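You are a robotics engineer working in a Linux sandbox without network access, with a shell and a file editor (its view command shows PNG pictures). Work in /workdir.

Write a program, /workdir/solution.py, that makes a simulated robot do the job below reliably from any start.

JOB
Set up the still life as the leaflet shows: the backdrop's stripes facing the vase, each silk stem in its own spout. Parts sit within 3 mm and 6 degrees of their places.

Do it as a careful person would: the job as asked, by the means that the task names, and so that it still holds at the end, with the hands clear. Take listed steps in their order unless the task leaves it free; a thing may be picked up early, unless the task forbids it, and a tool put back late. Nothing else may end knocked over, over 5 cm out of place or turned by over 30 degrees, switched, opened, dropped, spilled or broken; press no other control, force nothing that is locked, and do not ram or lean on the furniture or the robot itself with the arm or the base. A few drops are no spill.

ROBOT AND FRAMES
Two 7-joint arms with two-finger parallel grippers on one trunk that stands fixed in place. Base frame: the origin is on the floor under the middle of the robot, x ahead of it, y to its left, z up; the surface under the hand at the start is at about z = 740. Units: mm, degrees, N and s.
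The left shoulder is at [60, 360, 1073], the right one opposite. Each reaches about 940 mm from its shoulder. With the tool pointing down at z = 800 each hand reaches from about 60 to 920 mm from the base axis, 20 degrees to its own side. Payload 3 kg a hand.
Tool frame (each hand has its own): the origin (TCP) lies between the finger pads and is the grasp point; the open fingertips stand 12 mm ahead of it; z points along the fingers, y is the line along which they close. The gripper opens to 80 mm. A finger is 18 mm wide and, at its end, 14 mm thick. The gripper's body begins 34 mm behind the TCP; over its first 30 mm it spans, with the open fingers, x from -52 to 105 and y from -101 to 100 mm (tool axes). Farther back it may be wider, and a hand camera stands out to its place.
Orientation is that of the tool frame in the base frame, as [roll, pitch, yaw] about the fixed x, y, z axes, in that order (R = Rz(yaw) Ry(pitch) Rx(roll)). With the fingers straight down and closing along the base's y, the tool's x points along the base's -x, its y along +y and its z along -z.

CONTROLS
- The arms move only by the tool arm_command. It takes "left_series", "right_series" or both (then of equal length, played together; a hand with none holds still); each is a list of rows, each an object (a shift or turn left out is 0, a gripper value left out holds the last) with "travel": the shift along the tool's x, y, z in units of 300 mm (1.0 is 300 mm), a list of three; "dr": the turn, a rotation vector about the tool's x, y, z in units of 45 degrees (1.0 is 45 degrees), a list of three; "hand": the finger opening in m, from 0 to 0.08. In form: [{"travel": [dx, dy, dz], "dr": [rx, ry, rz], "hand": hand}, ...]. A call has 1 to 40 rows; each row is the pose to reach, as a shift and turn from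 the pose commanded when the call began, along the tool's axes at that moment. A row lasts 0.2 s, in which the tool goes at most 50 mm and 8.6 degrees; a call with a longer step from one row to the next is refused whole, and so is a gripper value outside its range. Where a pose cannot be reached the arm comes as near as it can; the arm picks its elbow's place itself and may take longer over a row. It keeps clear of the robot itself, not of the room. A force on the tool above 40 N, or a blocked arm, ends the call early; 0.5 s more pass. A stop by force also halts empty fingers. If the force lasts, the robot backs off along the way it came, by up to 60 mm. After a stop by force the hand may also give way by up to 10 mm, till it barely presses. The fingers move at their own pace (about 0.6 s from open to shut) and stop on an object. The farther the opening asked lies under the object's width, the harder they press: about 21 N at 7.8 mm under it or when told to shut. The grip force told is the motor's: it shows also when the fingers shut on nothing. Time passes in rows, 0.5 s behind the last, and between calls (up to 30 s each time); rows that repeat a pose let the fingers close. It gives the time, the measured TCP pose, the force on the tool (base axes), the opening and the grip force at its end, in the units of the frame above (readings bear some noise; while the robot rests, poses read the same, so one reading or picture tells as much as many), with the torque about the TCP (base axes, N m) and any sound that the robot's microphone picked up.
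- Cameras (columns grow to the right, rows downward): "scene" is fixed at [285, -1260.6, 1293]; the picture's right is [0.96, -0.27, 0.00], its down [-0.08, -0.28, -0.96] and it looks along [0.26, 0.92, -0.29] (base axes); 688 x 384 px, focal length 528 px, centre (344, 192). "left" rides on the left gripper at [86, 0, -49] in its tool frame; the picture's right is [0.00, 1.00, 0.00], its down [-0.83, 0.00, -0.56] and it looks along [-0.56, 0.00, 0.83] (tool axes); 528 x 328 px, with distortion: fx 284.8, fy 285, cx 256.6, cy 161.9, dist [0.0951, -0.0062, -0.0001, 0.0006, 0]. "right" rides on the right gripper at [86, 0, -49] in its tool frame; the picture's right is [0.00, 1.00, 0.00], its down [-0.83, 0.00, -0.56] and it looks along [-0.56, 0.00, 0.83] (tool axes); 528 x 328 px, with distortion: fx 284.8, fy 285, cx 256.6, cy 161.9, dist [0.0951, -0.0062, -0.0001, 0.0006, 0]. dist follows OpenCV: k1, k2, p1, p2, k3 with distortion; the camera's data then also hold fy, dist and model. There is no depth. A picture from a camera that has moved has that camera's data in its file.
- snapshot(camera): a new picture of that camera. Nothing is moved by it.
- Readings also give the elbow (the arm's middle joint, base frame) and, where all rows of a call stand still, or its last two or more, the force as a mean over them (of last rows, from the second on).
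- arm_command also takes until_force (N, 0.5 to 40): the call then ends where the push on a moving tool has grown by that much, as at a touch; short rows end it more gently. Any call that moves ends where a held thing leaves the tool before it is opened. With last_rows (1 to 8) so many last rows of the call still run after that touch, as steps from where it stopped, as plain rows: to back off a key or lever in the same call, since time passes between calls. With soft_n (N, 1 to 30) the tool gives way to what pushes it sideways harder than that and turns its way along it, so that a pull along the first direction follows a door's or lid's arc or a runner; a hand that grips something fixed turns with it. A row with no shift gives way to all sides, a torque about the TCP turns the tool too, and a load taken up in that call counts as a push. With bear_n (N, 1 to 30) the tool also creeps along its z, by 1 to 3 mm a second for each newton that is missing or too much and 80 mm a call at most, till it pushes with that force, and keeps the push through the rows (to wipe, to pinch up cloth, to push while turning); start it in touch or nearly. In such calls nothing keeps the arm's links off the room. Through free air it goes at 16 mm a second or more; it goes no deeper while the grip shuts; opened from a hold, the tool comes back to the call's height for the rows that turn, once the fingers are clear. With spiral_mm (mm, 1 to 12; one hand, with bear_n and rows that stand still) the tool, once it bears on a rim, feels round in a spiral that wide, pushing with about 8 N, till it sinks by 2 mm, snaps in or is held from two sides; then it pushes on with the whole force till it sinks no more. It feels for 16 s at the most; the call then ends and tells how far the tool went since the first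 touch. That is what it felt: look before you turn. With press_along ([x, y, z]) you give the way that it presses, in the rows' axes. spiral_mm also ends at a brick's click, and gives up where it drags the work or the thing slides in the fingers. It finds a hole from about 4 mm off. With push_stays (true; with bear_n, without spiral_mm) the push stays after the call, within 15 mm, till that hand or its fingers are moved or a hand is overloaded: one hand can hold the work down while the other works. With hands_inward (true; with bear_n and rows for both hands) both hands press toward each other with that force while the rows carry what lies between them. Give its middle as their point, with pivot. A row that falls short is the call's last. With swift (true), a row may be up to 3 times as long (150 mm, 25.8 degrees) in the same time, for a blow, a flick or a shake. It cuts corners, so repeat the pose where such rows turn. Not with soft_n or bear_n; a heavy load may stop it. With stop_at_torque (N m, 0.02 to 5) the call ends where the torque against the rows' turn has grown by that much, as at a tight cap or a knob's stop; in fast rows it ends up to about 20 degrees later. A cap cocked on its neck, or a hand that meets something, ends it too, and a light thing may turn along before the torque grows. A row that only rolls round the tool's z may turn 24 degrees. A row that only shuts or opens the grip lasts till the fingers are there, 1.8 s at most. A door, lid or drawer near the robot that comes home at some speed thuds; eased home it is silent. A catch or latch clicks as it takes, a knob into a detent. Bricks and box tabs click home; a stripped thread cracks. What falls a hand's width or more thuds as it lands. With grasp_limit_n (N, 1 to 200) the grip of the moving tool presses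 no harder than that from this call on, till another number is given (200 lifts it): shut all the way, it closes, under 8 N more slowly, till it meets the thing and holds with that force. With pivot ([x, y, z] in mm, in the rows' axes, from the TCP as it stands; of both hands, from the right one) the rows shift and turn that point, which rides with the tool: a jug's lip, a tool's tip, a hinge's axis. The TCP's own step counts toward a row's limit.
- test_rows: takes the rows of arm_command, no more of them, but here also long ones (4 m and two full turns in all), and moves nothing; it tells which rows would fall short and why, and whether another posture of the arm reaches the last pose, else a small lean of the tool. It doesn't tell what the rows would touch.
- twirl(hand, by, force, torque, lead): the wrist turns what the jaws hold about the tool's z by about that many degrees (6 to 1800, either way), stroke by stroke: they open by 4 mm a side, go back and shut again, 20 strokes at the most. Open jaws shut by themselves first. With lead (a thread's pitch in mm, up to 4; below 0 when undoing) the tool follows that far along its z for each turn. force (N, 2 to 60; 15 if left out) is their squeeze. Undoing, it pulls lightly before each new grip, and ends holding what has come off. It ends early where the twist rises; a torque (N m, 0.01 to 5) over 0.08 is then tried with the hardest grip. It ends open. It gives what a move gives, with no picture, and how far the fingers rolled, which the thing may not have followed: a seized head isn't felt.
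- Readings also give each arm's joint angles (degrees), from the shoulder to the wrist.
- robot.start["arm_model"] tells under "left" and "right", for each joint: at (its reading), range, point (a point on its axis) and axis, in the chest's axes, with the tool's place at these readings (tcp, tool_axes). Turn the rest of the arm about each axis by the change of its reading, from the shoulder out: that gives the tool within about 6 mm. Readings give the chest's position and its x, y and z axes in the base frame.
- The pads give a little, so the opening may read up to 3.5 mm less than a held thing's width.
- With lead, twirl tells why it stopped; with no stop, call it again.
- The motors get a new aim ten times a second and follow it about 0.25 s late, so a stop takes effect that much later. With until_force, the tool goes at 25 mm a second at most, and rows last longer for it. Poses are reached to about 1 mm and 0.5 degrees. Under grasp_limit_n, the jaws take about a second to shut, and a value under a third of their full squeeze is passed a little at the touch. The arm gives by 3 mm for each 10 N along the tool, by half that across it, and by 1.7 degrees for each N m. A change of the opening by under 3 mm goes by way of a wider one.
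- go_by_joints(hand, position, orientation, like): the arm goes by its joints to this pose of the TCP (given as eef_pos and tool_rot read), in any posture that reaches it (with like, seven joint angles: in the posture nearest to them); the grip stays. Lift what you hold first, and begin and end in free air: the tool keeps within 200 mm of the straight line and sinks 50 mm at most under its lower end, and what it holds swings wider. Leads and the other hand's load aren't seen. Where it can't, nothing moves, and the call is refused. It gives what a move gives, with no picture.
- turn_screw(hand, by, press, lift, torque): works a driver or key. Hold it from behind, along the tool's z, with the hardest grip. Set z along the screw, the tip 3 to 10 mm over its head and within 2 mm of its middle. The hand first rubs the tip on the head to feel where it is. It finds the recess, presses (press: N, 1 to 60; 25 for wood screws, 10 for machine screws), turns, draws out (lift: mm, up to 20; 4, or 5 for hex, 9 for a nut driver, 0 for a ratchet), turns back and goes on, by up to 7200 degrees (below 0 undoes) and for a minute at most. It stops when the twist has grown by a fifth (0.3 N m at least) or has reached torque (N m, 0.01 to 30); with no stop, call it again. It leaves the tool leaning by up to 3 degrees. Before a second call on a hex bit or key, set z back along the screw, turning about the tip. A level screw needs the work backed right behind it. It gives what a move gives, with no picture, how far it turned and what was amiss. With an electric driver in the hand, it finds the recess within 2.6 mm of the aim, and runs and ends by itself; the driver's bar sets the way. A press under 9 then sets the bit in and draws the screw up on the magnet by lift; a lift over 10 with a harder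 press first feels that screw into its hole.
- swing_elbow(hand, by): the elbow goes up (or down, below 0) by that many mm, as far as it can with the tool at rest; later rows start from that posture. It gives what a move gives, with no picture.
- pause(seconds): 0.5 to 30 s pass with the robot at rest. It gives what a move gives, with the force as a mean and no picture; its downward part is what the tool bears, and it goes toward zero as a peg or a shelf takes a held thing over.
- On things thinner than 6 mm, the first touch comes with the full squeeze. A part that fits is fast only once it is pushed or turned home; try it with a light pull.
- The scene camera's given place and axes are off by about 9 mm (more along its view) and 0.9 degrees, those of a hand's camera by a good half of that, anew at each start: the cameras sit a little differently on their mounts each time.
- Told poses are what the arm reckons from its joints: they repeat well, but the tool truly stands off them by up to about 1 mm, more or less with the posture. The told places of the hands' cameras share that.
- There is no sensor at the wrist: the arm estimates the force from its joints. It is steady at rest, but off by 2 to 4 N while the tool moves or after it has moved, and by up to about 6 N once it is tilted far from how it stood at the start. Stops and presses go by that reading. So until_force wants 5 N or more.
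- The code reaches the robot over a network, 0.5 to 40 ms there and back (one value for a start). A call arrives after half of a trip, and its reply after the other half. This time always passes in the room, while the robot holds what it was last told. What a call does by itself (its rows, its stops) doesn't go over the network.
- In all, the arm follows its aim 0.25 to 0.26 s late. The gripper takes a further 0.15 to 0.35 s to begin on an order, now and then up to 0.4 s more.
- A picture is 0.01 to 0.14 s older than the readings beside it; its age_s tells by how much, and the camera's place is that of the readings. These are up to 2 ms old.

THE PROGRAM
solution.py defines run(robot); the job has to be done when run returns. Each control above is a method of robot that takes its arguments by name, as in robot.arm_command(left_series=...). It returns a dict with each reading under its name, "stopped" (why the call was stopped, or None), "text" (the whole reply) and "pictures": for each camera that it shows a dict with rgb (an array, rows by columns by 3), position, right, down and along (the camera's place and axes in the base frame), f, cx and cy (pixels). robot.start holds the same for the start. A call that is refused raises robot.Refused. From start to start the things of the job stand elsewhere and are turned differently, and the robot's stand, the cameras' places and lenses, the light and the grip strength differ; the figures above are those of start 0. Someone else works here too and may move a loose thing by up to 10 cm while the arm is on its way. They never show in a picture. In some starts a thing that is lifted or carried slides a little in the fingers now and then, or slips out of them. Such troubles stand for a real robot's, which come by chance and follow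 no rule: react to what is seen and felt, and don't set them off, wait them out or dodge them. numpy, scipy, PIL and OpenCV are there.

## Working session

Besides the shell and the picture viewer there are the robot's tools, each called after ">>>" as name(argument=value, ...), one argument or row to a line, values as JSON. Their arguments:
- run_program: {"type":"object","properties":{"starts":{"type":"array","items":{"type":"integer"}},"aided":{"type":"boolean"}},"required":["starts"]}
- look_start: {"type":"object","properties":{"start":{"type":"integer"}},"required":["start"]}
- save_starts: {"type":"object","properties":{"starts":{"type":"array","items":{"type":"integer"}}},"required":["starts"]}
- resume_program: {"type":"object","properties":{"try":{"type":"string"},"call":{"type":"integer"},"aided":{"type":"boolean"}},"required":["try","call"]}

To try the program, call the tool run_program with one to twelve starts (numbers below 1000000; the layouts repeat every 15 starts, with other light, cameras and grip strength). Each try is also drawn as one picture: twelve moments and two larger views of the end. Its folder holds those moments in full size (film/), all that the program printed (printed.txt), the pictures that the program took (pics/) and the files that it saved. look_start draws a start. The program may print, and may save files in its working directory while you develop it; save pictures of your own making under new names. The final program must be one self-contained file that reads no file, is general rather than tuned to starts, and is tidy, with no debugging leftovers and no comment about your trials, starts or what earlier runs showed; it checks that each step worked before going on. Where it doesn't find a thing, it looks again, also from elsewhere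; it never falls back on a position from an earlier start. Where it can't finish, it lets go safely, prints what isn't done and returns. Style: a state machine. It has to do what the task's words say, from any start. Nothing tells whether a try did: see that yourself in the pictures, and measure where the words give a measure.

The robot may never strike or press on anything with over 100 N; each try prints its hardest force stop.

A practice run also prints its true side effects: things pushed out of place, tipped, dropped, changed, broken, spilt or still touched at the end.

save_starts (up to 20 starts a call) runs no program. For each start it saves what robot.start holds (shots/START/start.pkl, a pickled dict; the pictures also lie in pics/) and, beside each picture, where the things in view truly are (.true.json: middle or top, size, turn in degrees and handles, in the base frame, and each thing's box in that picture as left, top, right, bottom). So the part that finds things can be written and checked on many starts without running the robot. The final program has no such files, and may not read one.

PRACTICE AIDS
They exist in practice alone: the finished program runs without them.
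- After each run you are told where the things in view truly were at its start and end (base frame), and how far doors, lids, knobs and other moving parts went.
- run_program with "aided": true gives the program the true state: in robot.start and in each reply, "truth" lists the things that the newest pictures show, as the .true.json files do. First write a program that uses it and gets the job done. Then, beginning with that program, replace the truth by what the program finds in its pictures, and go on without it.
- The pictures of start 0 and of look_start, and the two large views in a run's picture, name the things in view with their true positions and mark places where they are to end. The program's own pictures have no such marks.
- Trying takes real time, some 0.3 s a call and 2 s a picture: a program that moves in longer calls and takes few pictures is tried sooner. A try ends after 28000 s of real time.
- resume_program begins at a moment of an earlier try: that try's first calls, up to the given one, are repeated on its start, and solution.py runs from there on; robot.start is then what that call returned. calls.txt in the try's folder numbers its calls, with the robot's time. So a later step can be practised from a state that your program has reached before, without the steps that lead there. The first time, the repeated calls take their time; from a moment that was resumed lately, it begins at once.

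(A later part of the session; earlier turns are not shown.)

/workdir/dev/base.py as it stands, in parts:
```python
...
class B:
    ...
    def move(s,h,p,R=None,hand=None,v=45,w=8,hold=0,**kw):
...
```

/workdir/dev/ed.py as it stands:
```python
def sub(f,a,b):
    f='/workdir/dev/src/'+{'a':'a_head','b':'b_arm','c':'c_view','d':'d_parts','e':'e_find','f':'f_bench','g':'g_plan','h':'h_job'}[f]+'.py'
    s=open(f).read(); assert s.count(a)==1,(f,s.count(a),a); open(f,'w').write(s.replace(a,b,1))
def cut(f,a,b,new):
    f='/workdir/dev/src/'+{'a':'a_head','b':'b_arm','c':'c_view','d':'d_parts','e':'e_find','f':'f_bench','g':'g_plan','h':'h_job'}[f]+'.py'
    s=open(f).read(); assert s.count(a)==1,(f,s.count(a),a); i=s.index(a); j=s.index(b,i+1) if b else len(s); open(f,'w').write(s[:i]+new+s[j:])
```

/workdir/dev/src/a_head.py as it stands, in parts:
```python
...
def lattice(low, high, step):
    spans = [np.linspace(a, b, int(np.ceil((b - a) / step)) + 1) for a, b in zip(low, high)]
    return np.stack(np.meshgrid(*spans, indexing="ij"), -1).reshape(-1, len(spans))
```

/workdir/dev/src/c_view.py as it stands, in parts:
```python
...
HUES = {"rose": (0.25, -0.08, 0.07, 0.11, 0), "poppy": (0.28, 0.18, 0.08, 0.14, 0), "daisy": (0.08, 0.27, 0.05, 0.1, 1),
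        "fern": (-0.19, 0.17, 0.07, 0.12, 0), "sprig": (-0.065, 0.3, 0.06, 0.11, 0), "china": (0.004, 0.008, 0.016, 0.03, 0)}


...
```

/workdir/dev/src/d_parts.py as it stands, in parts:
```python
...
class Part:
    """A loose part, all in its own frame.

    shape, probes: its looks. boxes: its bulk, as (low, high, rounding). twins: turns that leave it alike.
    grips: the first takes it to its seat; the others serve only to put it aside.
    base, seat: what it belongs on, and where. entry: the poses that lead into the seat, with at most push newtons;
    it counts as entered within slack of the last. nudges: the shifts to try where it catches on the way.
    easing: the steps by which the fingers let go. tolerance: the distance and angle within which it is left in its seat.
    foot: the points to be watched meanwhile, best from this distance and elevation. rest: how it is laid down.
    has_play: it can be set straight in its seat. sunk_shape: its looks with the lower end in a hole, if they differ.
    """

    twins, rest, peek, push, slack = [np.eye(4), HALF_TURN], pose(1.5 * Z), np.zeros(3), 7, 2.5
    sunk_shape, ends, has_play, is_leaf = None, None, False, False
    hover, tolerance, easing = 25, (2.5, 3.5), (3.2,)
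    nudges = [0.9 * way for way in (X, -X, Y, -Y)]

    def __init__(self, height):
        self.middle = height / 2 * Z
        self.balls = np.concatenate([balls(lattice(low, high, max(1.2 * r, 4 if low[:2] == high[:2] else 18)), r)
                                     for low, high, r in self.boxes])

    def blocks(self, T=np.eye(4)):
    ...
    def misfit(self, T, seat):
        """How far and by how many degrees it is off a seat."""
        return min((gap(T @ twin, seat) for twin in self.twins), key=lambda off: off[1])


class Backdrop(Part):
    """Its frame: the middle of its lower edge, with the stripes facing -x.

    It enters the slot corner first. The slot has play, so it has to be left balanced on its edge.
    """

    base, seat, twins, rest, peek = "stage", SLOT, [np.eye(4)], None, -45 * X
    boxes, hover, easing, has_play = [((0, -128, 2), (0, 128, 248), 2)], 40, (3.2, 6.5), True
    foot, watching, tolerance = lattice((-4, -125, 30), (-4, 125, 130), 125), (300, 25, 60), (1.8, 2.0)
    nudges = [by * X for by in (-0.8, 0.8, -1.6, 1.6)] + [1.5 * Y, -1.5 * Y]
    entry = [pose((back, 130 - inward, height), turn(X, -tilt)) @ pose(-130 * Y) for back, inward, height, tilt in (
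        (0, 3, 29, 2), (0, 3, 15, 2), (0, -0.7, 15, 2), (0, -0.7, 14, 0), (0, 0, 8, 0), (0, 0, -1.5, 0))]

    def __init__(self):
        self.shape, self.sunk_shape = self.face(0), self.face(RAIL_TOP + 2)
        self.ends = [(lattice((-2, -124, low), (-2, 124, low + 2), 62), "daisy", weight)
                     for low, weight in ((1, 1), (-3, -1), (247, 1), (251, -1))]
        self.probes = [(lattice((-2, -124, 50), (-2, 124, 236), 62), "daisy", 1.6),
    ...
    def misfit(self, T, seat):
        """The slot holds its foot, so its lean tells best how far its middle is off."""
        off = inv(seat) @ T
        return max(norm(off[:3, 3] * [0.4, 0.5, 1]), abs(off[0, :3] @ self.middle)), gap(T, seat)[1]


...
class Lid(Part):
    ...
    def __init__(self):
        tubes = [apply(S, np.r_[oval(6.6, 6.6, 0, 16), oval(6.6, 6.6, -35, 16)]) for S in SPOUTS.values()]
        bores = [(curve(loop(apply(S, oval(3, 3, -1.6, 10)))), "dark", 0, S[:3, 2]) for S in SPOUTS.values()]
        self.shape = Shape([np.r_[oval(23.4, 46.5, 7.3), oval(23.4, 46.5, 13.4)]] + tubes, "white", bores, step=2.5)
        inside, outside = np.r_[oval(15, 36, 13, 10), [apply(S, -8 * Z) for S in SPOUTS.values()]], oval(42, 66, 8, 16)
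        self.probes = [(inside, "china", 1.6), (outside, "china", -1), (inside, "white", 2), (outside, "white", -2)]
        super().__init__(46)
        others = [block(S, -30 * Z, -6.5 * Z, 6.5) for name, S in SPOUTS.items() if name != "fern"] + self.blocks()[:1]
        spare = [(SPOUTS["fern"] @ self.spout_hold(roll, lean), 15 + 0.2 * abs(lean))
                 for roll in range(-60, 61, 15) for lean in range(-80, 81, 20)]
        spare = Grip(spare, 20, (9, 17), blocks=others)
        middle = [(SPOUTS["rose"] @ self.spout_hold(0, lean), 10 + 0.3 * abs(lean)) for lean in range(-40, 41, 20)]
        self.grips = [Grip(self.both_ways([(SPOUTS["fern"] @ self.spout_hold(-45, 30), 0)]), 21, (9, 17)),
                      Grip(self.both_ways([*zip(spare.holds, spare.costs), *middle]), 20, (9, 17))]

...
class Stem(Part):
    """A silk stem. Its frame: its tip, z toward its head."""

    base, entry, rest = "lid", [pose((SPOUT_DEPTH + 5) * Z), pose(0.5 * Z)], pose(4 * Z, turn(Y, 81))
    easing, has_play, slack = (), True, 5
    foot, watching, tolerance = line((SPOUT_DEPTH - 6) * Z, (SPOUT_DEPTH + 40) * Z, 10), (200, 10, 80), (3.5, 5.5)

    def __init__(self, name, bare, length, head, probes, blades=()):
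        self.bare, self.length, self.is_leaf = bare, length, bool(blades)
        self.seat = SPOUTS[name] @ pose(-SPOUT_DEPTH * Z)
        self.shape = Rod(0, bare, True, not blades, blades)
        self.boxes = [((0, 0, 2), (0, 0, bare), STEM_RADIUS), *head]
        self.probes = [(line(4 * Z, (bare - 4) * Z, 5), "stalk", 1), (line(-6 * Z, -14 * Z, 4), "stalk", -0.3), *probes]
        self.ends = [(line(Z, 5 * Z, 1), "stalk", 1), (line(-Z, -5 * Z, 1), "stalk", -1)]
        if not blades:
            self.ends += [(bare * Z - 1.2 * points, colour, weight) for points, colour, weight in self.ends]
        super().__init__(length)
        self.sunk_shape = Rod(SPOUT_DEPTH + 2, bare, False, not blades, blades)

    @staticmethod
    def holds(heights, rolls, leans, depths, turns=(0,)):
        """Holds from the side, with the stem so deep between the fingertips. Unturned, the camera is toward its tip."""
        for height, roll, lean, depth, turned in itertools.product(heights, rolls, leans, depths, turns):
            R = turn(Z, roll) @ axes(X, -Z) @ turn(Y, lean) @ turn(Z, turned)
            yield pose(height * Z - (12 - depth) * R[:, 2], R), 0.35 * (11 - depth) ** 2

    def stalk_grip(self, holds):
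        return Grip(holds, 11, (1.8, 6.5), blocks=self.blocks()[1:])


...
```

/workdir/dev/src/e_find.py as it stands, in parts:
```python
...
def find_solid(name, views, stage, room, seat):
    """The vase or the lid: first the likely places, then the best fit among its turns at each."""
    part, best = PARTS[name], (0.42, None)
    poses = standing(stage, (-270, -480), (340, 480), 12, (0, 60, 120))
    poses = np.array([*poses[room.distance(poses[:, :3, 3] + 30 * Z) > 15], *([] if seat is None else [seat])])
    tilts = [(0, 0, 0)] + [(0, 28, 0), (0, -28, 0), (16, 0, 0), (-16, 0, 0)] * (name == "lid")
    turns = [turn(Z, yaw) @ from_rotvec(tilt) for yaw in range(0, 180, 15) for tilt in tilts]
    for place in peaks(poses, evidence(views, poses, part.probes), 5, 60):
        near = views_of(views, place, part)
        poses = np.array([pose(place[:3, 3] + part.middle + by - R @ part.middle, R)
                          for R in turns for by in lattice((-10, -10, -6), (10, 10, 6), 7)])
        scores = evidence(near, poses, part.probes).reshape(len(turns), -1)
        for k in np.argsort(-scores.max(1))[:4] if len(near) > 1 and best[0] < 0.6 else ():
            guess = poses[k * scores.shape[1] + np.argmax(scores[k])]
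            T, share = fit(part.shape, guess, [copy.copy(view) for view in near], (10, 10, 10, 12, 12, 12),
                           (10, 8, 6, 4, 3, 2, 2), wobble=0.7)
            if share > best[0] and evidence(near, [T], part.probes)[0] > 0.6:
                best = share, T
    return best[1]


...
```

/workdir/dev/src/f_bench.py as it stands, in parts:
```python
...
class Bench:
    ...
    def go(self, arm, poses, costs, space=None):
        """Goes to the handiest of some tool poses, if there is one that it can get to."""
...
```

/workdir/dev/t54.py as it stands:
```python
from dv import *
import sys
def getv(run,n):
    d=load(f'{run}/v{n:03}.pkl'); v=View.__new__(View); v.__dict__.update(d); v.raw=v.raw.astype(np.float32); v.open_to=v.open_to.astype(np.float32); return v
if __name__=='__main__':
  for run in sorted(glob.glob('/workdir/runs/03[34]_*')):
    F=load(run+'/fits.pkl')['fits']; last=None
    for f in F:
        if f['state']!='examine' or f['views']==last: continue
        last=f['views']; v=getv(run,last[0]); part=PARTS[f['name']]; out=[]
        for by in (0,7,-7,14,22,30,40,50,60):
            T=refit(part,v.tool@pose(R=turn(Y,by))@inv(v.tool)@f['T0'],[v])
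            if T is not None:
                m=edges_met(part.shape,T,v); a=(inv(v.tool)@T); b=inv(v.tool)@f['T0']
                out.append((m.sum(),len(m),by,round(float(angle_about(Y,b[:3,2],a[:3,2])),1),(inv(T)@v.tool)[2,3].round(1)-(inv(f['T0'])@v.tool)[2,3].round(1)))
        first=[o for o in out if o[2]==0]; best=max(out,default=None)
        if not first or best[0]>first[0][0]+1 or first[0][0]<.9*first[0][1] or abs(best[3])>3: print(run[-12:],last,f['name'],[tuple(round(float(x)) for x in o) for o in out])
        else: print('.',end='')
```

```bash
cd /workdir/dev; cat src/h_job.py
```

```text
# ---------------------------------------------------------------- the job

class Job(Planner):
    """The state machine. Each state is a method that does one step, checks it and returns the next state."""

    MOST_MOVES, MOST_SEARCHES, MOST_ENTRIES, MOST_TROUBLES = 20, 9, 3, 40
    # From what misfit on a part is reported: a solid one, and a stem with the play of its spout.
    ROUGH = ((3, 6), (5, 10))

    def __init__(self, robot):
        super().__init__(robot)
        self.robot = robot
        self.calibrated, self.reviewed, self.in_doubt, self.amiss = [], False, False, None
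        self.move, self.holding, self.way_back = None, False, []
        self.views, self.hints = [], []
        self.moves = self.searches = self.troubles = self.entries = 0

    def run(self):
        state = self.survey
        while state:
            try:
                state = state()
            except (Trouble, self.robot.Refused) as why:
                print(f"{state.__name__}: {why}")
                self.troubles += 1
                state = self.recover if self.troubles < self.MOST_TROUBLES else self.finish

    # ------------------------------------------------ finding and choosing

    def survey(self):
        if self.stage is None:
            self.find_stage()
        for arm in self.arms.values():
            if arm.name not in self.calibrated:
                self.views += self.calibrate(arm)
                self.calibrated.append(arm.name)
        return self.search

    def search(self):
        """Looks for the parts whose places are unknown: where there is a hint of one, else all over the table."""
        missing = [name for name in PARTS if name not in self.places]
        self.searches += 1
        if self.hints:
            spot = self.hints.pop(0)
            self.views += self.look_round(self.nearest_arm(spot), spot[None], 300, count=3)
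            self.identify(missing, self.views)
        else:
            self.searching = True
            views = self.overview(20 * (self.searches > 1))
            self.views = self.views[-20:] + views
            self.identify(missing, self.views)
            if any(name not in self.places for name in STEMS):
                self.hints = green_spots(views, self.stage, self.places)
        return self.choose

    def choose(self):
        """Takes the leaflet's next step, or what has to be done to make way for it."""
        missing = [name for name in PARTS if name not in self.places]
        if missing and self.searches < self.MOST_SEARCHES:
            return self.search
        self.searching, self.views, self.hints, self.move = False, [], [], None
        name = next((name for name in PARTS if not self.is_seated(name)), None)
        self.moves += 1
        if name in missing or self.moves > self.MOST_MOVES or name is None and self.reviewed:
            return self.finish
        if name is None or self.in_doubt:
            return self.review
        self.move = self.next_move(name)
        return self.inspect_part if self.move else self.reconsider

    def reconsider(self):
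        """There seems to be no way to take the next part, so it is measured anew, from other sides."""
        name = next(name for name in PARTS if not self.is_seated(name))
        print(f"no way is found to take the {name}")
        self.eyes, self.shunned = [], self.shunned + self.eyes
        self.leeway[name] *= 1.3 if (self.misfit(name) < 5 * np.array(PARTS[name].tolerance)).all() else 1
        return self.choose if self.inspect(name, self.nearest_arm(self.places[name][:3, 3])) else self.lose(name)

    def inspect_part(self):
        """Measures the part from close by and plans again for the place found."""
        name, arm = self.move.name, self.move.arm
        self.views = self.inspect(name, arm)
        if not self.views:
            return self.lose(name)
        if self.is_seated(name) and name != self.amiss:
            return self.choose
        move = self.plan(name, self.move.to_seat, [arm], self.move.spots)
        if move is None or self.move.to_seat and any(self.plan(other, False) for other in self.in_the_way(name)):
            return self.choose
        self.move = move
        return self.fetch

    def lose(self, name, hint=None):
        """Forgets where a part is, and begins to search round that place."""
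        print(f"the {name} is not where it should be")
        for arm in self.arms.values():
            self.park(arm)
        T = self.places.pop(name, None)
        spot = hint if T is None else apply(T, PARTS[name].middle)
        self.move, self.amiss, self.views, self.searches, self.searching = None, None, [], 0, True
        self.hints = [np.r_[spot[:2], STAGE_HEIGHT + 10]]
        self.in_doubt |= name == "lid" and self.is_seated("vase")
        return self.search

    # ------------------------------------------------ taking and carrying

    def fetch(self):
        """Brings the hand before the part and has a last look at it."""
        move, arm = self.move, self.move.arm
        self.park(self.other(arm))
        arm.grip(move.grip.opening, move.grip.force)
        self.travel(arm, move.posture, move.pick_path(move.start)[0])
        view, shape = self.clear_of_stems([self.look(arm)], move.name)[0], self.shape_of(move.name)
        told = view.T
        seen = refit(move.part, move.start, self.views + [view], 1.5, shape)
        met = [] if seen is None else edges_met(shape or move.part.shape, seen, view)
        if sum(met) < 5 + 0.25 * len(met):
            return self.lose(move.name)
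        seen = told @ inv(view.T) @ seen
        if isinstance(move.part, Leaf):
            seen = min((seen @ twin for twin in move.part.twins), key=lambda T: gap(T, move.start)[1])
        move.start = self.places[move.name] = seen
        return self.grasp

    def travel(self, arm, posture, T):
        """Goes to a pose; a load stays low and over the board."""
        bounds = apply(self.stage, [(-150, -330, 0), (120, 330, 230)]) if self.holding else None
        route = arm.route(posture, self.space(arm), bounds)
        if route is None:
            raise Trouble(f"the {arm.name} arm finds no free way")
        arm.travel(route, T)

    def grasp(self):
        move, arm, grip = self.move, self.move.arm, self.move.grip
        at = move.pick_path(move.start)[2]
        self.tried[move.name].append(at)
        self.reviewed = False
        shifts = np.linspace(-2, 2, 9)
        outside = self.space(without=move.name).hand_room([at @ pose(s * Y) for s in shifts], finger_balls(grip.opening))
        aside = pose(shifts[np.argmax(np.minimum(outside, 3.3 - abs(shifts)) - 0.1 * abs(shifts))] * Y)
        _, ready, at, lifted = (T @ aside for T in move.pick_path(move.start))
        self.way_back = [ready]
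        arm.slide(ready, ready @ pose(15 * Z), speed=80, hold=2)
        if arm.slide(arm.aiming_at(at), speed=25, hold=2, until_force=7):
            if gap(arm.T, at)[0] > 3:
                raise Trouble(f"the hand meets something on its way to the {move.name}")
            arm.slide(arm.T @ pose(-0.8 * Z), speed=10)
        if not grip.width[0] < arm.grip(grip.squeeze) < grip.width[1]:
            raise Trouble(f"the fingers read {arm.opening} mm on the {move.name}")
        move.hold = inv(move.part.gripped(self.places.pop(move.name))) @ arm.T @ inv(aside)
        self.holding, self.entries = True, 0
        arm.load = move.part.balls_at(inv(move.hold))
        move.taken_at, move.reckoned, self.way_back = at, move.hold, [lifted]
        if move.to_seat and move.part.has_play:
            seat = self.nearest_seat(move.held)
            if gap(seat, move.held)[0] < 6 and self.has_room(seat):
                move.goal = seat
                return self.leave
        self.carry_along(lifted, speed=50)
        move.lifted_posture, self.way_back = arm.q, []
        return self.examine

    def still_held(self):
        return self.move.grip.width[0] < self.move.arm.opening < self.move.grip.width[1]

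    def check_grip(self):
        if not self.still_held():
            raise Trouble(f"the {self.move.name} has slipped out")

    def carry_along(self, *poses, **options):
        stopped = self.move.arm.slide(*poses, **options)
        if stopped or not self.still_held():
            raise Trouble(f"the {self.move.name} does not come along: {stopped}")

    def examine(self):
        """Short of its seat, the hand's own camera looks whether a flower has turned or slid in the fingers."""
        move, arm, part = self.move, self.move.arm, self.move.part
        self.park(self.other(arm))
        if not (move.to_seat and isinstance(part, Flower) and self.aim_at_goal(move)):
            return self.carry
        arrival = move.place_path(move.goal)[0]
        for short in (arrival @ pose(-back * Z) for back in (130, 100, 70)):
            postures = arm.trace(move.posture, [arrival, short])
            if postures is not None and arm.room(postures[-1:], self.space(arm), arm.hand)[0] > 10:
                self.travel(arm, postures[-1], short)
                break
        view = self.look(arm)
        self.check_grip()
        found = []
        for by in (0, 15):
            T = refit(part, arm.T @ pose(R=turn(Y, by)) @ inv(move.hold), [view])
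            met = [] if T is None else edges_met(part.shape, T, view)
            found.append((np.mean(met) - by / 100 if sum(met) > 17 else 0, T))
        share, T = max(found, key=lambda option: option[0])
        if share > 0.45:
            move.hold = inv(T) @ arm.T
            arm.load = part.balls_at(inv(move.hold))
        else:
            print(f"the {move.name} has turned in the fingers")
            move.to_seat, move.lift = False, 130 * Z
            arm.load = np.concatenate([part.balls_at(pose(R=turn(Y, by)) @ inv(move.hold)) for by in (0, 25, 50, 75)])
        return self.carry

    def carry(self):
        move, arm = self.move, self.move.arm
        self.park(self.other(arm))
        move.to_seat = move.to_seat and self.aim_at_goal(move)
        if not move.to_seat and not self.aim_at_goal(move):
            move.goal, move.posture = move.taken_at @ inv(move.hold), move.lifted_posture
        self.travel(arm, move.posture, move.place_path(move.goal)[0])
        self.check_grip()
        return self.align if move.to_seat else self.lay_down

    def lay_down(self):
        move, arm = self.move, self.move.arm
        arrival, over, at, _ = move.place_path(move.goal)
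        self.way_back = [arrival]
        if arm.slide(over, at, speed=25, hold=2, until_force=6):
            arm.slide(shifted(arm.T, 0.7 * Z), speed=10)
        return self.leave_aside

    def leave_aside(self):
        name, arm = self.move.name, self.move.arm
        self.release()
        self.places[name] = PARTS[name].settled(self.places[name])
        return self.choose if self.inspect(name, arm) else self.lose(name)

    def release(self):
        move, arm = self.move, self.move.arm
        self.places[move.name], self.holding, arm.load = move.held, False, NOTHING
        self.way_back = [arm.T @ pose(-50 * Z)]
        for opening in arm.opening + np.sign(move.grip.opening - arm.opening) * np.array(move.part.easing):
            arm.grip(opening)
        arm.grip(move.grip.opening)
        if arm.slide(*self.way_back, speed=50):
            raise Trouble(f"the hand does not come clear of the {move.name}")
        self.way_back = []

    # ------------------------------------------------ seating

    def agree(self, name, views, loose=0.0):
        """Corrects the views so that all show the stage, or for a stem the lid, at one place; returns those that do."""
        base, shape, T = ("lid", PARTS["lid"].shape, self.base_of(name)) if name in STEMS else ("stage", STAGE, self.stage)
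        loose, views = loose * (name in STEMS), self.clear_of_stems(views, name)
        close = [view for view in views if norm(view.eye - T[:3, 3]) < 110]
        if close:
            fit(shape, T, close, np.zeros(6), (24, 16, 10), wobble=1.5)
        T, _ = fit(shape, T, views, (loose, loose, 0, 0, 0, loose), wobble=1.2)
        met = [edges_met(shape, T, view) for view in views]
        views = [view for view, m in zip(views, met) if m.sum() > (min(max(5, 0.4 * len(m)), 35) if view in close else 35)]
        if not views:
            raise Trouble(f"the {base} is not to be seen at its place")
        if loose:
            self.places[base] = T
        return views

    def measure_hold(self, views):
        move = self.move
        T = refit(move.part, move.held, views, 3, wobble=0)
        if T is None or len(views) < 2:
            raise Trouble(f"the {move.name} is not to be made out in the hand")
        T = min((T @ twin for twin in move.part.twins), key=lambda T: gap(T, move.held)[1])
        move.hold = inv(move.part.believed(T, move.arm.T @ inv(move.reckoned))) @ move.arm.T
        move.arm.load = move.part.balls_at(inv(move.hold))
        move.goal = self.nearest_seat(move.goal)

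    def nearest_seat(self, T):
        seats = self.goals(self.move.name, True)[0]
        if not len(seats):
            raise Trouble(f"the {self.move.part.base} has left its place")
        return min(seats, key=lambda seat: gap(seat, T)[1])

    def has_room(self, T):
        """Whether the hand fits in with the part at T."""
        return np.isfinite(crowding(self.space(), (T @ self.move.hold)[None], self.move.grip)[0])

    def align(self):
        """The other hand's camera watches from two sides while the part is brought in line over its seat."""
        move, arm, watcher = self.move, self.move.arm, self.other(self.move.arm)
        path = move.place_path(move.goal)
        postures = arm.trace(arm.q, [arm.T, *path])
        sweep = np.concatenate([arm.body(q) for q in ([arm.q] if postures is None else postures)])
        arm.settle()
        first = self.watch_seat(watcher, move.name, move.goal, Space(self.space().blocks, sweep))
        own = self.look(arm)
        first = self.agree(move.name, first + [own], 1.0)
        if len(first) < 2:
            first = self.clear_of_stems([own], move.name) + first
        self.measure_hold(first)
        first_tool = arm.T
        if not self.has_room(move.goal):
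            move.to_seat = False
            return self.carry
        self.way_back = [path[0]]
        for _ in range(4):
            self.carry_along(arm.aiming_at(move.place_path(move.goal)[1]), speed=20, hold=3, until_force=7)
            carried = [view.carried(arm.T @ inv(first_tool)) for view in first]
            self.measure_hold(self.agree(move.name, [self.look(watcher), self.look(arm)]) + carried[:1])
            distance, turned = gap(move.held, move.goal @ move.part.entry[0])
            if distance < 1.6 and turned < 1.5:
                return self.insert
        raise Trouble(f"the {move.name} does not come in line")

    def insert(self):
        """Leads the part in step by step; where it catches, it is drawn back and tried a little to the side."""
        move, arm, part = self.move, self.move.arm, self.move.part
        self.way_back = [move.goal @ part.entry[0] @ move.hold] + self.way_back
        for start, end in zip(part.entry, part.entry[1:]):
            goal = move.goal
            for nudge in [None, *part.nudges]:
                move.goal = goal if nudge is None else goal @ pose(nudge)
                before, after = (arm.aiming_at(move.goal @ step @ move.hold) for step in (start, end))
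                if nudge is not None:
                    self.carry_along(before, speed=15, hold=2)
                stopped = arm.slide(before, after, speed=9, hold=2, until_force=part.push)
                self.check_grip()
                if not stopped or end is part.entry[-1] and gap(arm.T, after)[0] < part.slack:
                    break
            else:
                raise Trouble(f"the {move.name} does not go in")
        move.goal = move.held
        return self.leave

    def leave(self):
        """Brings the part, which is in its seat, to the pose in which it will stay, and lets go."""
        move, arm = self.move, self.move.arm
        arm.slide(arm.aiming_at(move.part.resting(move.goal) @ move.hold), speed=12, hold=2, until_force=move.part.push)
        self.release()
        return self.check

    def verify(self, name, views):
        """Measures a part in its seat, with more pictures while there is doubt; tells whether it is to be seen there."""
        part, seen = PARTS[name], False
        for arm in [None, *self.arms.values()]:
            if arm:
                self.park(self.other(arm))
                views = views + self.watch_seat(arm, name, self.places[name])
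            T = refit(part, self.places[name], self.agree(name, views), 2, part.sunk_shape, 0.7 * part.is_leaf)
            if T is not None:
                self.places[name], seen = T, True
                if self.is_seated(name):
                    break
        self.amiss = None if self.is_seated(name) else name
        return seen

    def check(self):
        """Looks whether the part has stayed in its seat."""
        move = self.move
        views = [self.look(move.arm)]
        self.park(move.arm)
        if not self.verify(move.name, views + self.watch_seat(self.other(move.arm), move.name, move.goal)):
            return self.lose(move.name)
        if self.is_seated(move.name):
            self.moves = self.searches = 0
            self.eyes, self.shunned = [], []
            self.leeway[move.name] *= 1.4
        else:
            self.leeway[move.name] *= 1.12 if move.name in STEMS else 1.06
        return self.choose

    def review(self):
        """A look at the whole from either side; what has left its seat is taken up again."""
        self.in_doubt, views = False, []
        for arm in self.arms.values():
            self.park(self.other(arm))
            views += self.watch(arm, apply(self.stage, lattice((-22, -70, 70), (-22, 70, 210), 70)), 270, 15, 70)
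        for name in itertools.takewhile(self.is_seated, PARTS):
            if name == "vase" and self.is_seated("lid"):
                continue
            if not self.verify(name, views):
                return self.lose(name)
            if not self.is_seated(name):
                return self.choose
        self.reviewed = True
        return self.choose

    # ------------------------------------------------ when something has gone wrong, and the end

    def recover(self):
        """Draws back, and goes on from what the fingers and the pictures tell."""
        if len(self.calibrated) < 2:
            return self.survey
        move, way_back, self.way_back = self.move, self.way_back, []
        self.eyes, self.shunned = [], self.shunned + self.eyes
        if move is None:
            return self.choose
        arm = move.arm
        arm.wait(1.5)
        lost = self.holding and not self.still_held()
        if lost:
            self.holding, arm.load = False, NOTHING
        if way_back and not self.holding:
            arm.grip(move.grip.opening)
        if way_back:
            arm.slide(*way_back, speed=30)
        if lost:
            return self.lose(move.name, apply(move.held, move.part.middle))
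        if self.holding:
            self.entries += 1
            if move.to_seat and self.entries >= self.MOST_ENTRIES:
                self.failures[move.name, arm.name] += 1
                move.to_seat, self.in_doubt = False, True
            return self.examine if self.entries < 8 else self.finish
        return self.choose

    def let_go(self):
        """Lowers the part till it rests on something, and leaves it there."""
        arm = self.move.arm
        for _ in range(4):
            if arm.slide(shifted(arm.aim, -100 * Z), speed=25, until_force=6):
                break
        self.release()

    def finish(self):
        for arm in self.arms.values():
            try:
                if self.holding:
                    self.let_go()
                self.park(arm)
            except (Trouble, self.robot.Refused) as why:
                print(why)
        undone = [name for name in PARTS if self.stage is None or not self.is_seated(name)]
        rough = [name for name in PARTS if name not in undone and (self.misfit(name) > self.ROUGH[name in STEMS]).any()]
        for words, names in (("Not in place: ", undone), ("Only roughly in place: ", rough)):
            if names:
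                print(words + ", ".join(names))
        if not undone + rough:
            print("The still life is set up.")


def run(robot):
    Job(robot).run()
```

```bash
cd /workdir/dev; cat src/g_plan.py; cat xlog.py
```

```text
# ---------------------------------------------------------------- planning a part's way

class Move:
    """A part's way in one hand: the hold, the part's poses at either end and the arm's posture to begin with."""

    def __init__(self, name, arm, grip, hold, lift, to_seat):
        self.name, self.part, self.arm, self.grip, self.hold = name, PARTS[name], arm, grip, hold
        self.lift, self.to_seat = lift, to_seat
        self.start = self.goal = self.posture = self.cost = None
        self.spots = []
        self.taken_at = self.reckoned = self.lifted_posture = None

    def pick_path(self, start):
        """The tool's poses: looking, ready, at the part, lifted."""
        at = self.part.gripped(start) @ self.hold
        ready = at @ pose(-50 * Z)
        return [shifted(ready, start[:3, :3] @ self.part.peek), ready, at, shifted(at, self.lift)]

    def place_path(self, goal):
        """The tool's poses: arrival, over the place, at the place, drawn back."""
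        at = goal @ self.hold
        if self.to_seat:
            over = goal @ self.part.entry[0] @ self.hold
            return [shifted(over, self.part.hover * goal[:3, 2]), over, at, at @ pose(-50 * Z)]
        return [shifted(at, self.lift), shifted(at, self.lift / 4), at, at @ pose(-50 * Z)]

    @property
    def held(self):
        """Where the part is while it is in the hand."""
        return self.arm.T @ inv(self.hold)


def crowding(space, poses, grip):
    """A cost for each tool pose: how close the hand comes to things there and on its way in; infinite if it hits."""
    space, cost = space.around(poses[:, :3, 3], 260), np.zeros(len(poses))
    checks = [(0, PALM[::9], 4, 0, 0), (0, finger_balls(np.mean(grip.width)), -0.7, 0, 7)]
    for back in (0, 20, 45):
        checks += [(back, finger_balls(grip.opening), -0.7, 4, 7), (back, PALM, 4, 22, 1.5)]
    for back, hand, least, plenty, weight in checks:
        free = np.isfinite(cost)
        room = space.hand_room(poses[free] @ pose(-back * Z), hand)
        cost[free] += np.where(room < least, np.inf, weight * (np.maximum(0, plenty - room) + 4 * np.maximum(0, 1 - room))
                               / (1 + back / 10))
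    return cost


class Planner(Bench):
    """Chooses what to move next, with which hand and which hold."""

    def __init__(self, robot):
        super().__init__(robot)
        self.tried = {name: [] for name in PARTS}
        self.failures = {(name, hand): 0 for name in PARTS for hand in HANDS}

    def lift_of(self, name):
        """Out of a hole or slot along the part, else straight up."""
        return 55 * (PARTS[name].gripped(self.places[name])[:3, 2] if self.is_sunk(name) else Z)

    def goals(self, name, to_seat, spots=()):
        """The poses that a part may be brought to, and their costs. spots: some that are known to be free."""
        spots = [(T, 0) for T in [self.seat_of(name)] if T is not None] if to_seat else [*spots, *self.free_spots(name)]
        twins = np.array(ROLLS if name in STEMS and not to_seat else PARTS[name].twins)
        return np.reshape([T @ twins for T, _ in spots], (-1, 4, 4)), np.repeat([cost for _, cost in spots], len(twins))

    def free_spots(self, name):
        """Poses in which a part can lie on the board with room round it, each with a cost."""
        part = PARTS[name]
        if part.rest is None:
            return []
        centre = apply(part.rest, part.middle) * [1, 1, 0]
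        poses = spread_out(self.stage, (-170, -330, BOARD_LEVEL), (60, 330, BOARD_LEVEL), 25, range(0, 360, 45))
        poses = poses @ shifted(part.rest, -centre)
        points = part.balls[::3, :3] @ poses[:, :3, :3].transpose(0, 2, 1) + poses[:, None, :3, 3]
        on_board = apply(inv(self.stage), points)[..., :2]
        edge = np.minimum(on_board - BOARD[0][:2], BOARD[1][:2] - on_board).min((1, 2))
        things = [block(self.stage, *box) for box in ON_TABLE[1:]] + [block(self.stage, (30, -170, 0), (200, 170, 250))]
        things += [b for other, T in self.places.items() if other != name for b in PARTS[other].blocks(T)]
        room = Space(things).hand_room(poses, part.balls[::3])
        side = on_board[..., 1].mean(1)
        costs = np.maximum(0, 45 - room) + np.maximum(0, 50 - edge) + 0.015 * np.maximum(0, -side * part.seat[1, 3])
        scores = np.where((room > 12) & (edge > 20), 300 - costs + self.random.uniform(0, 3, len(costs)), 0)
        spots = [T for half in (side > 0, side < 0) for T in peaks(poses, scores * half, 10, 45)]
        return [(T, costs[np.argmin(abs(poses - T).sum((1, 2)))]) for T in spots]

    @staticmethod
    def reach(arm, paths, costs, space, near, tries=2):
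        """The best of some paths that the arm can follow, as (cost, index, first posture)."""
        found, barred = [], []
        for k in np.argsort(costs):
            if not np.isfinite(costs[k]) or len(found) >= tries or len(barred) >= 3 * tries:
                break
            path = paths(k)
            if not any(np.less(gap(path[2], T), (20, 14)).all() for T in barred):
                way = arm.posture(path, space, near, key=2)
                if way:
                    found.append((costs[k] + way[1], k, way[0][0]))
                else:
                    barred.append(path[2])
        return min(found, default=None)

    @staticmethod
    def tool_costs(poses, grip, arm, space):
        """For tool poses: near the end of the reach, pointing upward, or among things."""
        wrists, spare = arm.chain.wrists(poses)
        possible = (poses[:, 2, 2] < 0.4) & (spare > 4)
        costs = np.where(possible, 2 * np.maximum(0, 20 - spare) + 60 * np.maximum(0, poses[:, 2, 2] + 0.2), np.inf)
        if possible.any():
            costs[possible] += crowding(space, poses[possible], grip)
            costs[possible] += 3 * np.maximum(0, 72 - space.distance(wrists[possible]))
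        return costs

    def placing_costs(self, move, goals, space):
        poses = goals[0] @ move.hold
        return self.tool_costs(poses, move.grip, move.arm, space) + 25 * abs(poses[:, 1, 2]) + goals[1]

    @staticmethod
    def crossing(move, goals):
        """The cost of coming to a seat on or from the other arm's side, where that one has to watch."""
        side = 1 if move.arm.name == "left" else -1
        inward = side * (goals[0] @ move.hold)[:, 1, 2]
        return np.where(inward > 0.5, np.inf, 250 * np.maximum(0, inward - 0.15) + 3 * max(0, -side * move.part.seat[1, 3]))

    def moves_with(self, arm, grip, name, to_seat, goals, space):
        """A few good ways to take a part to one of the goals with this arm and grip."""
        starts, lift = self.places[name] @ np.array(PARTS[name].twins), self.lift_of(name)
        poses = (np.array([PARTS[name].gripped(T) for T in starts]) @ grip.holds[:, None]).reshape(-1, 4, 4)
        costs = np.repeat(grip.costs, len(starts)) + self.tool_costs(poses, grip, arm, space)
        costs += 25 * (poses[:, 2, 2] + 1) * (len(starts) > 2)
        for tool in self.tried[name]:
            costs += 40 * (norm(poses[:, :3, 3] - tool[:3, 3]) < 6) * (norm(poses[:, :3, 2] - tool[:3, 2]) < 0.2)
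        costs, options, moves = costs.reshape(len(grip.holds), -1), [], []
        for k in np.argsort(costs.min(1)):
            if not np.isfinite(costs[k].min()) or len(options) >= 50:
                break
            move = Move(name, arm, grip, grip.holds[k], lift, to_seat)
            ends = self.placing_costs(move, goals, space)
            if to_seat:
                ends += self.crossing(move, goals) + 60 * self.failures[name, arm.name]
            if np.isfinite(ends.min()):
                options.append((costs[k].min() + ends.min(), k, move, ends))
        for _, k, move, ends in sorted(options):
            pick = self.reach(arm, lambda j: move.pick_path(starts[j]), costs[k], space, arm.home)
            place = pick and self.reach(arm, lambda j: move.place_path(goals[0][j]), ends, space, pick[2])
            if place:
                move.start, move.posture, move.goal = starts[pick[1]], pick[2], goals[0][place[1]]
                move.cost, move.spots = pick[0] + place[0], [] if to_seat else [(move.goal, goals[1][place[1]])]
                moves.append(move)
            if len(moves) >= 5:
                break
        return moves

    def plan(self, name, to_seat, arms=None, spots=()):
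        """The best way to take a part to its seat or to a free spot, or None."""
        goals, space, moves = self.goals(name, to_seat, spots), self.space(without=name), []
        for grip in PARTS[name].grips[:1 if to_seat else None]:
            if len(goals[0]) and not any(move.cost < 130 for move in moves):
                for arm in arms or self.arms.values():
                    moves += self.moves_with(arm, grip, name, to_seat, goals, space)
        return min(moves, key=lambda move: move.cost, default=None)

    @contextlib.contextmanager
    def supposing(self, places):
        kept, self.places = self.places, places
        try:
            yield
        finally:
            self.places = kept

    def aim_at_goal(self, move):
        """Chooses the goal for a part that is in the hand, and the posture there; tells whether there is one."""
        goals, space = self.goals(move.name, move.to_seat, move.spots), self.space()
        if not len(goals[0]):
            return False
        costs = self.placing_costs(move, goals, space)
        if move.to_seat:
            costs += np.minimum(self.crossing(move, goals), 200)
        place = self.reach(move.arm, lambda j: move.place_path(goals[0][j]), costs, space, move.arm.q, 6)
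        if place:
            move.goal, move.posture = goals[0][place[1]], place[2]
        return bool(place)

    def in_the_way(self, name):
        """The loose parts that have to be put aside before this one is moved."""
        part, T, seat = PARTS[name], self.places[name], self.seat_of(name)
        rise = unit(self.lift_of(name))
        swept = Space([b for by in range(9, 70, 3) for b in part.blocks(shifted(T, by * rise))])
        landing = Space([b for by in range(0, 70, 10) for b in part.blocks(seat @ pose(by * Z))])
        for other in PARTS:
            if other == name or other not in self.places or self.is_seated(other):
                continue
            spheres = PARTS[other].balls_at(self.places[other])
            near = [(space.distance(spheres[:, :3]) - spheres[:, 3]).min() for space in (swept, landing)]
            x, y, _ = apply(inv(self.stage), spheres[:, :3]).T
            if near[0] < (8 if name == "backdrop" else -0.5) or near[1] < 12:
                yield other
            elif name == "backdrop" and near[1] < 200 and x.max() > 40:
                if x.mean() > 58 and abs(y.mean()) < 190 or self.effort(other, seat) > self.effort(other, T) + 60:
                    yield other

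    def effort(self, name, backdrop):
        """How hard it would be to put a part aside with the backdrop at this pose."""
        with self.supposing({**self.places, "backdrop": backdrop}):
            move = self.plan(name, False)
        return move.cost if move else np.inf

    def hindering(self, name):
        """The loose parts that the arm would meet if it took this one as though it lay alone, the nearest first."""
        fixed = {other: T for other, T in self.places.items() if other == name or self.is_seated(other)}
        with self.supposing(fixed):
            move = self.plan(name, True) or self.plan(name, False)
        if not move:
            return []
        hand = hand_balls(move.grip.opening, move.part.balls_at(inv(move.hold)))
        body = np.concatenate([move.arm.body(q, hand) for q in move.arm.trace(move.posture, move.pick_path(move.start))])
        room = {other: (Space(PARTS[other].blocks(T)).distance(body[:, :3]) - body[:, 3]).min()
                for other, T in self.places.items() if other not in fixed}
        return sorted((other for other in room if room[other] < 30), key=room.get)

    def next_move(self, name):
        """First what lies in the way; then the part itself, by way of a free spot if no hold suits both ends."""
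        def options():
            yield from (self.plan(other, False) for other in self.in_the_way(name))
            yield self.plan(name, True) or self.plan(name, False)
            yield from (self.plan(other, False) for other in self.hindering(name))

        return next(filter(None, options()), None)


import pickle,time,os,traceback
np.set_printoptions(suppress=True,precision=2,linewidth=200)
_T0=time.time(); FITS=[]; TRUTH={}; JOB=[None]; NAMES={id(STAGE):'stage',id(LEAFLET):'leaflet'}; NV=[0]
for _n,_p in PARTS.items(): NAMES[id(_p.sunk_shape)]=_n+"_seated"; NAMES[id(getattr(_p,"mouth",0))]="mouth"; NAMES[id(_p.shape)]=_n
def _d(*a): print('  .',*a,file=DBG); DBG.flush()
DBG=open('debug.txt','w')
_print=print
def print(*a,**k):
    _print(*a,**k)
    if 'file' not in k: _print('!!',*a,file=DBG)
def _rel(T):
    j=JOB[0]; T=T if j.stage is None else inv(j.stage)@T
    return f'{T[:3,3].round(1)} z{T[:3,2].round(3)} y{T[:3,1].round(2)}'
def slim(v):
    d=dict(v.__dict__); d['channels']={}; d['raw']=v.raw.astype(np.uint8); d['open_to']=v.open_to.astype(np.float16); return d
_look=Arm.look
def _l(self,*a):
    v=_look(self,*a); v.hand=self.name; v.tool=self.T; v.n=NV[0]; NV[0]+=1
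    pickle.dump(slim(v),open(f'v{v.n:03}.pkl','wb'))
    s=v.T[:3,2]; _d(f'view {v.n} {self.name} az{np.degrees(np.arctan2(s[1],s[0])):.0f} el{-np.degrees(np.arcsin(s[2])):.0f} eye',(v.eye-(0 if JOB[0].stage is None else JOB[0].stage[:3,3])).round())
    return v
Arm.look=_l
_fit=fit
def fit(shape,T,views,spread,*a,**k):
    before=[v.T for v in views]; r=_fit(shape,T,views,spread,*a,**k); nm=NAMES.get(id(shape),'rod')
    FITS.append(dict(name=nm,T0=T,T=r[0],share=r[1],views=[v.n for v in views],before=before,after=[v.T for v in views],white=[v.white for v in views],state=STATE[0]))
    if STATE[0] not in('survey','search'):
        _d(f'fit#{len(FITS)-1} {nm} v{[v.n for v in views]} sh{r[1]:.2f} met{[int(edges_met(shape,r[0],v).sum()) for v in views]} d{(inv(T)@r[0])[:3,3].round(1)} r{rotvec(inv(T)@r[0]).round(1)}',_rel(r[0]))
    return r
STATE=['']; CALLS=[0]; LAST=[0]
STEP=['']; AIDED=[False]; LOGGED={}
FULL=dict(backdrop='striped backdrop',vase='flat vase',lid='five spout lid',sprig='silk leaf sprig',fern='silk fern',rose='silk rose',daisy='silk daisy',poppy='silk poppy')
def note_truth(r):
    j=JOB[0]
    for t in r.get('truth') or []:
        TRUTH[t['name']]=t; AIDED[0]=True; n=t['name']; o=LOGGED.setdefault(n,t)
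        if j.move and FULL[j.move.name]==n and STATE[0] not in('inspect_part','fetch','check'): LOGGED[n]=t
        elif j.stage is not None and (norm(np.subtract(o['centre'],t['centre']))>1.2 or n in('silk fern','silk leaf sprig') and abs(o['yaw']-t['yaw'])>2):
            _d('MOVED',n,(np.array(o['centre'])-j.stage[:3,3]).round(1),o['yaw'],'->',(np.array(t['centre'])-j.stage[:3,3]).round(1),t['yaw'],t.get('tilt')); LOGGED[n]=t
class Spy:
    def __init__(s,r): s.r=r; s.Refused=r.Refused; s.start=r.start
    def __getattr__(s,n):
        f=getattr(s.r,n)
        def g(**k):
            CALLS[0]+=1; time_cpu=min(30,time.process_time()-LAST[0])
            try: r=f(**k)
            except s.Refused as e: _d('REFUSED',n,str(e)[:150]); raise
            LAST[0]=time.process_time()
            note_truth(r)
            j=JOB[0]; m=j.move
            if n=='arm_command' and m and AIDED[0] and (m.part.is_leaf and STATE[0] in('grasp','leave') or m.name=='backdrop' and STATE[0]=='leave'):
                note_truth(s.r.snapshot(camera='scene')); CALLS[0]+=1; t=TRUTH.get(FULL[m.name]); j.readings.update({k_:v for k_,v in r.items() if k_!='pictures'})
                H=m.held; y=H[:3,1]*np.sign(H[1,1])
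                if t: STEP[0]=f"T{(np.array(t['centre'])-j.stage[:3,3]).round(1)} yaw{t['yaw']:.0f} B{(apply(H,m.part.middle)-j.stage[:3,3]).round(1)} yaw{np.degrees(np.arctan2(-y[1],-y[0])):.0f}"
            if n=='arm_command':
                h='left' if 'left_series' in k else 'right'
                _d(f'#{CALLS[0]} cmd {h} rows{len(k[h+"_series"])} op{r[h+"_opening"]} F{r[h+"_contact_force"]}',STEP[0],(r.get('stopped') or '').replace('the force on the tool changed by as much as was asked','TOUCH').split(';')[0][:110],r.get('sound') or ''); STEP[0]=''
            elif n=='go_by_joints':
                a=JOB[0].arms[k['hand']]; q0,t0=a.q,a.readings['time']; a.note(r); extra=r['time']-t0-(time_cpu)-.7-abs(a.q-q0).max()/43; err=abs(a.q-k['like']).max()
                if len(a.load) or err>6 or extra>1.5 or r.get('stopped') or r.get('sound'):
                    _d(f'#{CALLS[0]} swing {k["hand"]} to',apply(inv(JOB[0].stage)@a.T,a.load[:,:3].mean(0)).round() if len(a.load) else '',f'err{err:.0f} extra{extra:+.1f}','DETOUR' if extra>1.0 or err>10 else '',f'op{a.opening}',r.get('stopped') or '',r.get('sound') or '')
            elif r.get('stopped') or r.get('sound'): _d(f'#{CALLS[0]}',n,r.get('stopped'),r.get('sound'))
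            return r
        return g
def _wrap(n):
    f=getattr(Job,n)
    def g(self):
        STATE[0]=n; m=self.move
        _print(f'{n} #{CALLS[0]} t{self.readings["time"]:.0f} r{time.time()-_T0:.0f} cpu{time.process_time():.0f}',f'{m.name} {m.arm.name} {"seat" if m.to_seat else "ASIDE"} c{m.cost:.0f} o{m.grip.opening} hold{m.hold[:3,3].round(1)} z{m.hold[:3,2].round(2)}' if m and n in('inspect_part','fetch','carry','insert') else '',file=DBG)
        if n=='choose':
            for k,T in self.places.items():
                if SEEN.get(k) is not T and (k not in SEEN or gap(SEEN[k],T)[0]>1): _d('place',k,_rel(T),'SEATED' if self.is_seated(k) else '',np.round(PARTS[k].misfit(T,self.seat_of(k)),1) if self.seat_of(k) is not None else '')
                if SEEN.get(k) is not T and (k not in SEEN or gap(SEEN[k],T)[0]>1):
                    for nm,t in TRUTH.items():
                        if k in nm and not any(w in nm for w in ('holder','rack')) and not (k=='vase' and 'lid' in nm): _d('   true',nm,(np.array(t['centre'])-self.stage[:3,3]).round(1),t.get('yaw'),t.get('tilt'))
                SEEN[k]=T
        if n in('choose','finish'): pickle.dump(dict(fits=FITS,stage=self.stage,leaflet=self.leaflet,places=self.places),open('fits.pkl','wb'))
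        if n=='choose': pickle.dump(dict(stage=self.stage,leaflet=self.leaflet,places=self.places,tried=self.tried,leeway=self.leeway,arms={h:(a.mount,a.white,a.home,a.aim) for h,a in self.arms.items()},model=self.robot.start['arm_model']),open(f'state{CALLS[0]:03}.pkl','wb'))
        return f(self)
    g.__name__=n; setattr(Job,n,g)
SEEN={}
for _n in 'survey search choose reconsider inspect_part fetch grasp examine carry lay_down leave_aside align insert leave check review recover finish'.split(): _wrap(_n)
def run(robot):
    st=None
    if os.path.exists('/workdir/dev/resume.txt') and robot.start['time']>1:
        st=pickle.load(open(open('/workdir/dev/resume.txt').read().strip(),'rb')); robot.start['arm_model']=st['model']
    j=JOB[0]=Job(Spy(robot))
    if st:
        j.stage,j.leaflet,j.places,j.tried=st['stage'],st['leaflet'],st['places'],st['tried']; j.calibrated=list(HANDS); j.leeway=st.get('leeway',j.leeway)
        for h,a in j.arms.items(): a.mount,a.white,a.home,a.aim=st['arms'][h]
        j.survey=j.choose
    try: j.run()
    except Exception: print(traceback.format_exc())
    pickle.dump(dict(fits=FITS,stage=j.stage,leaflet=j.leaflet,places=j.places),open('fits.pkl','wb'))
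    _print('stage',j.stage[:3,3],'calls',CALLS[0],'real',round(time.time()-_T0))
```

```bash
cd /workdir/dev; cp -r src src_old7; python3 - <<'E'
from ed import *
sub('c','''"fern": (-0.19, 0.17, 0.07, 0.12, 0), "sprig": (-0.065, 0.3, 0.06, 0.11, 0), "china": (0.004, 0.008, 0.016, 0.03, 0)}''',
'''"fern": (-0.19, 0.17, 0.07, 0.12, 0), "sprig": (-0.065, 0.3, 0.06, 0.11, 0),
        "china": (0.004, 0.008, 0.016, 0.03, 0), "pale": (0, 0, 0.03, 0.05, 0)}''')
sub('d','''        self.probes = [(inside, "china", 1.6), (outside, "china", -1), (inside, "white", 2), (outside, "white", -2)]
''','''        self.probes = [(points, colour, sign * weight) for points, sign in ((inside, 1), (outside, -1))
                       for colour, weight in (("china", 0.8), ("pale", 1), ("white", 2))]
''')
sub('e','part.probes), 5, 60):','part.probes), 7, 60):')
sub('d','''easing: the steps by which the fingers let go. tolerance: the distance and angle within which it is left in its seat.
''','''easing: the steps by which the fingers let go. tolerance: the distance and angle within which it is left in its seat;
    drift: how many times as much it may show later on.
''')
sub('d','hover, tolerance, easing = 25, (2.5, 3.5), (3.2,)','hover, tolerance, drift, easing = 25, (2.5, 3.5), 1.4, (3.2,)')
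sub('d','''    foot, watching, tolerance = lattice((-4, -125, 30), (-4, 125, 130), 125), (300, 25, 60), (1.8, 2.0)
''','''    foot, watching, tolerance, drift = lattice((-4, -125, 30), (-4, 125, 130), 125), (300, 25, 60), (1.15, 2.0), 1.9
''')
sub('d','easing, has_play, slack = (), True, 5','easing, has_play, slack, drift = (), True, 5, 1.25')
sub('h','self.leeway[move.name] *= 1.4','self.leeway[move.name] = max(1.1 * self.leeway[move.name], move.part.drift)')
sub('h','(self.misfit(name) < 5 * np.array','(self.misfit(name) < 6 * np.array')
E
cat t60.py | head -50; echo; cat t61.py | head -60
```

```text
from t54 import *
import sys
LAY=load('layouts.pkl'); part=PARTS['lid']; HUES['pale']=(0,0,.03,.05,0)
def survey(run):
    L=open(run+'/debug.txt').read().split('\nchoose')[0]; n=L.count('. view '); n0=L.split('\nsearch')[0].count('. view ')
    views=[getv(run,k) for k in range(1,n)]
    for v in views:
        if v.n<n0: v.white=next(x.white for x in views[n0-1:] if x.hand==v.hand)
    D=load(run+'/fits.pkl')
    for f in D['fits'][:8]:
        if f['name']=='stage' and len(f['views'])>2:
            for k,T in zip(f['views'],f['after']): views[k-1].T=T
    return views,D
if __name__=='__main__':
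  inside,outside=part.probes[0][0],part.probes[1][0]; out={}
  for run in sorted(glob.glob('/workdir/runs/03[1345]_*')+glob.glob('/workdir/runs/02[78]_*'))[int(sys.argv[1])::2]:
    k=int(run[-3:])%15; views,D=survey(run); stage=D['stage']; Tt=stage@inv(LAY[k][0])@LAY[k][2]['lid']
    room=Space([block(D['leaflet']@LEAFLET_LEAN,(-3,-214,0),(200,214,332))]+[block(stage,*b) for b in ROOM+ON_TABLE])
    poses=standing(stage,(-270,-480),(340,480),12,(0,60,120)); poses=poses[room.distance(poses[:,:3,3]+30*Z)>15]
    E={c:(evidence(views,poses,[(inside,c,1)]),evidence(views,poses,[(outside,c,1)])) for c in('china','white','pale')}
    out[run[-12:]]=(poses[:,:3,3].astype(np.float32),Tt[:3,3],E,stage)
  pickle.dump(out,open(f'/tmp/lid{sys.argv[1]}.pkl','wb'))

from dv import *
O={**load('/tmp/lid0.pkl'),**load('/tmp/lid1.pkl')}
def test(w,verbose=True):
    res=[]
    for run,(P,t,E,stage) in sorted(O.items()):
        s=sum(a*E[c][0]-b*E[c][1] for c,(a,b) in w.items()); near=norm((P-t)[:,:2])<18; st=s[near].max(); s2=s.copy(); rank=0; other=None
        while True:
            k=np.argmax(s2)
            if norm((P[k]-t)[:2])<25 or rank>20: break
            rank+=1; s2[norm(P-P[k])<60]=-9
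        res.append((rank,st,st-s[norm((P-t)[:,:2])>60].max(),run))
    r=np.array([x[:3] for x in res]); print(w,'n',len(r),'ranks>0:',[(x[3][-3:],x[0]) for x in res if x[0]>0],'min score',np.sort(r[:,1])[:3],'margin q10',np.quantile(r[:,2],.1).round(2))
for w in [dict(china=(1.6,1),white=(2,2)),dict(china=(.8,.5),pale=(1,1),white=(2,2)),dict(china=(.8,.8),pale=(1,1),white=(2,2)),dict(china=(.6,.6),pale=(1.2,1),white=(3,3)),dict(pale=(1.2,1),white=(3,3)),dict(china=(1,1),pale=(1,1),white=(4,4))]: test(w)
```

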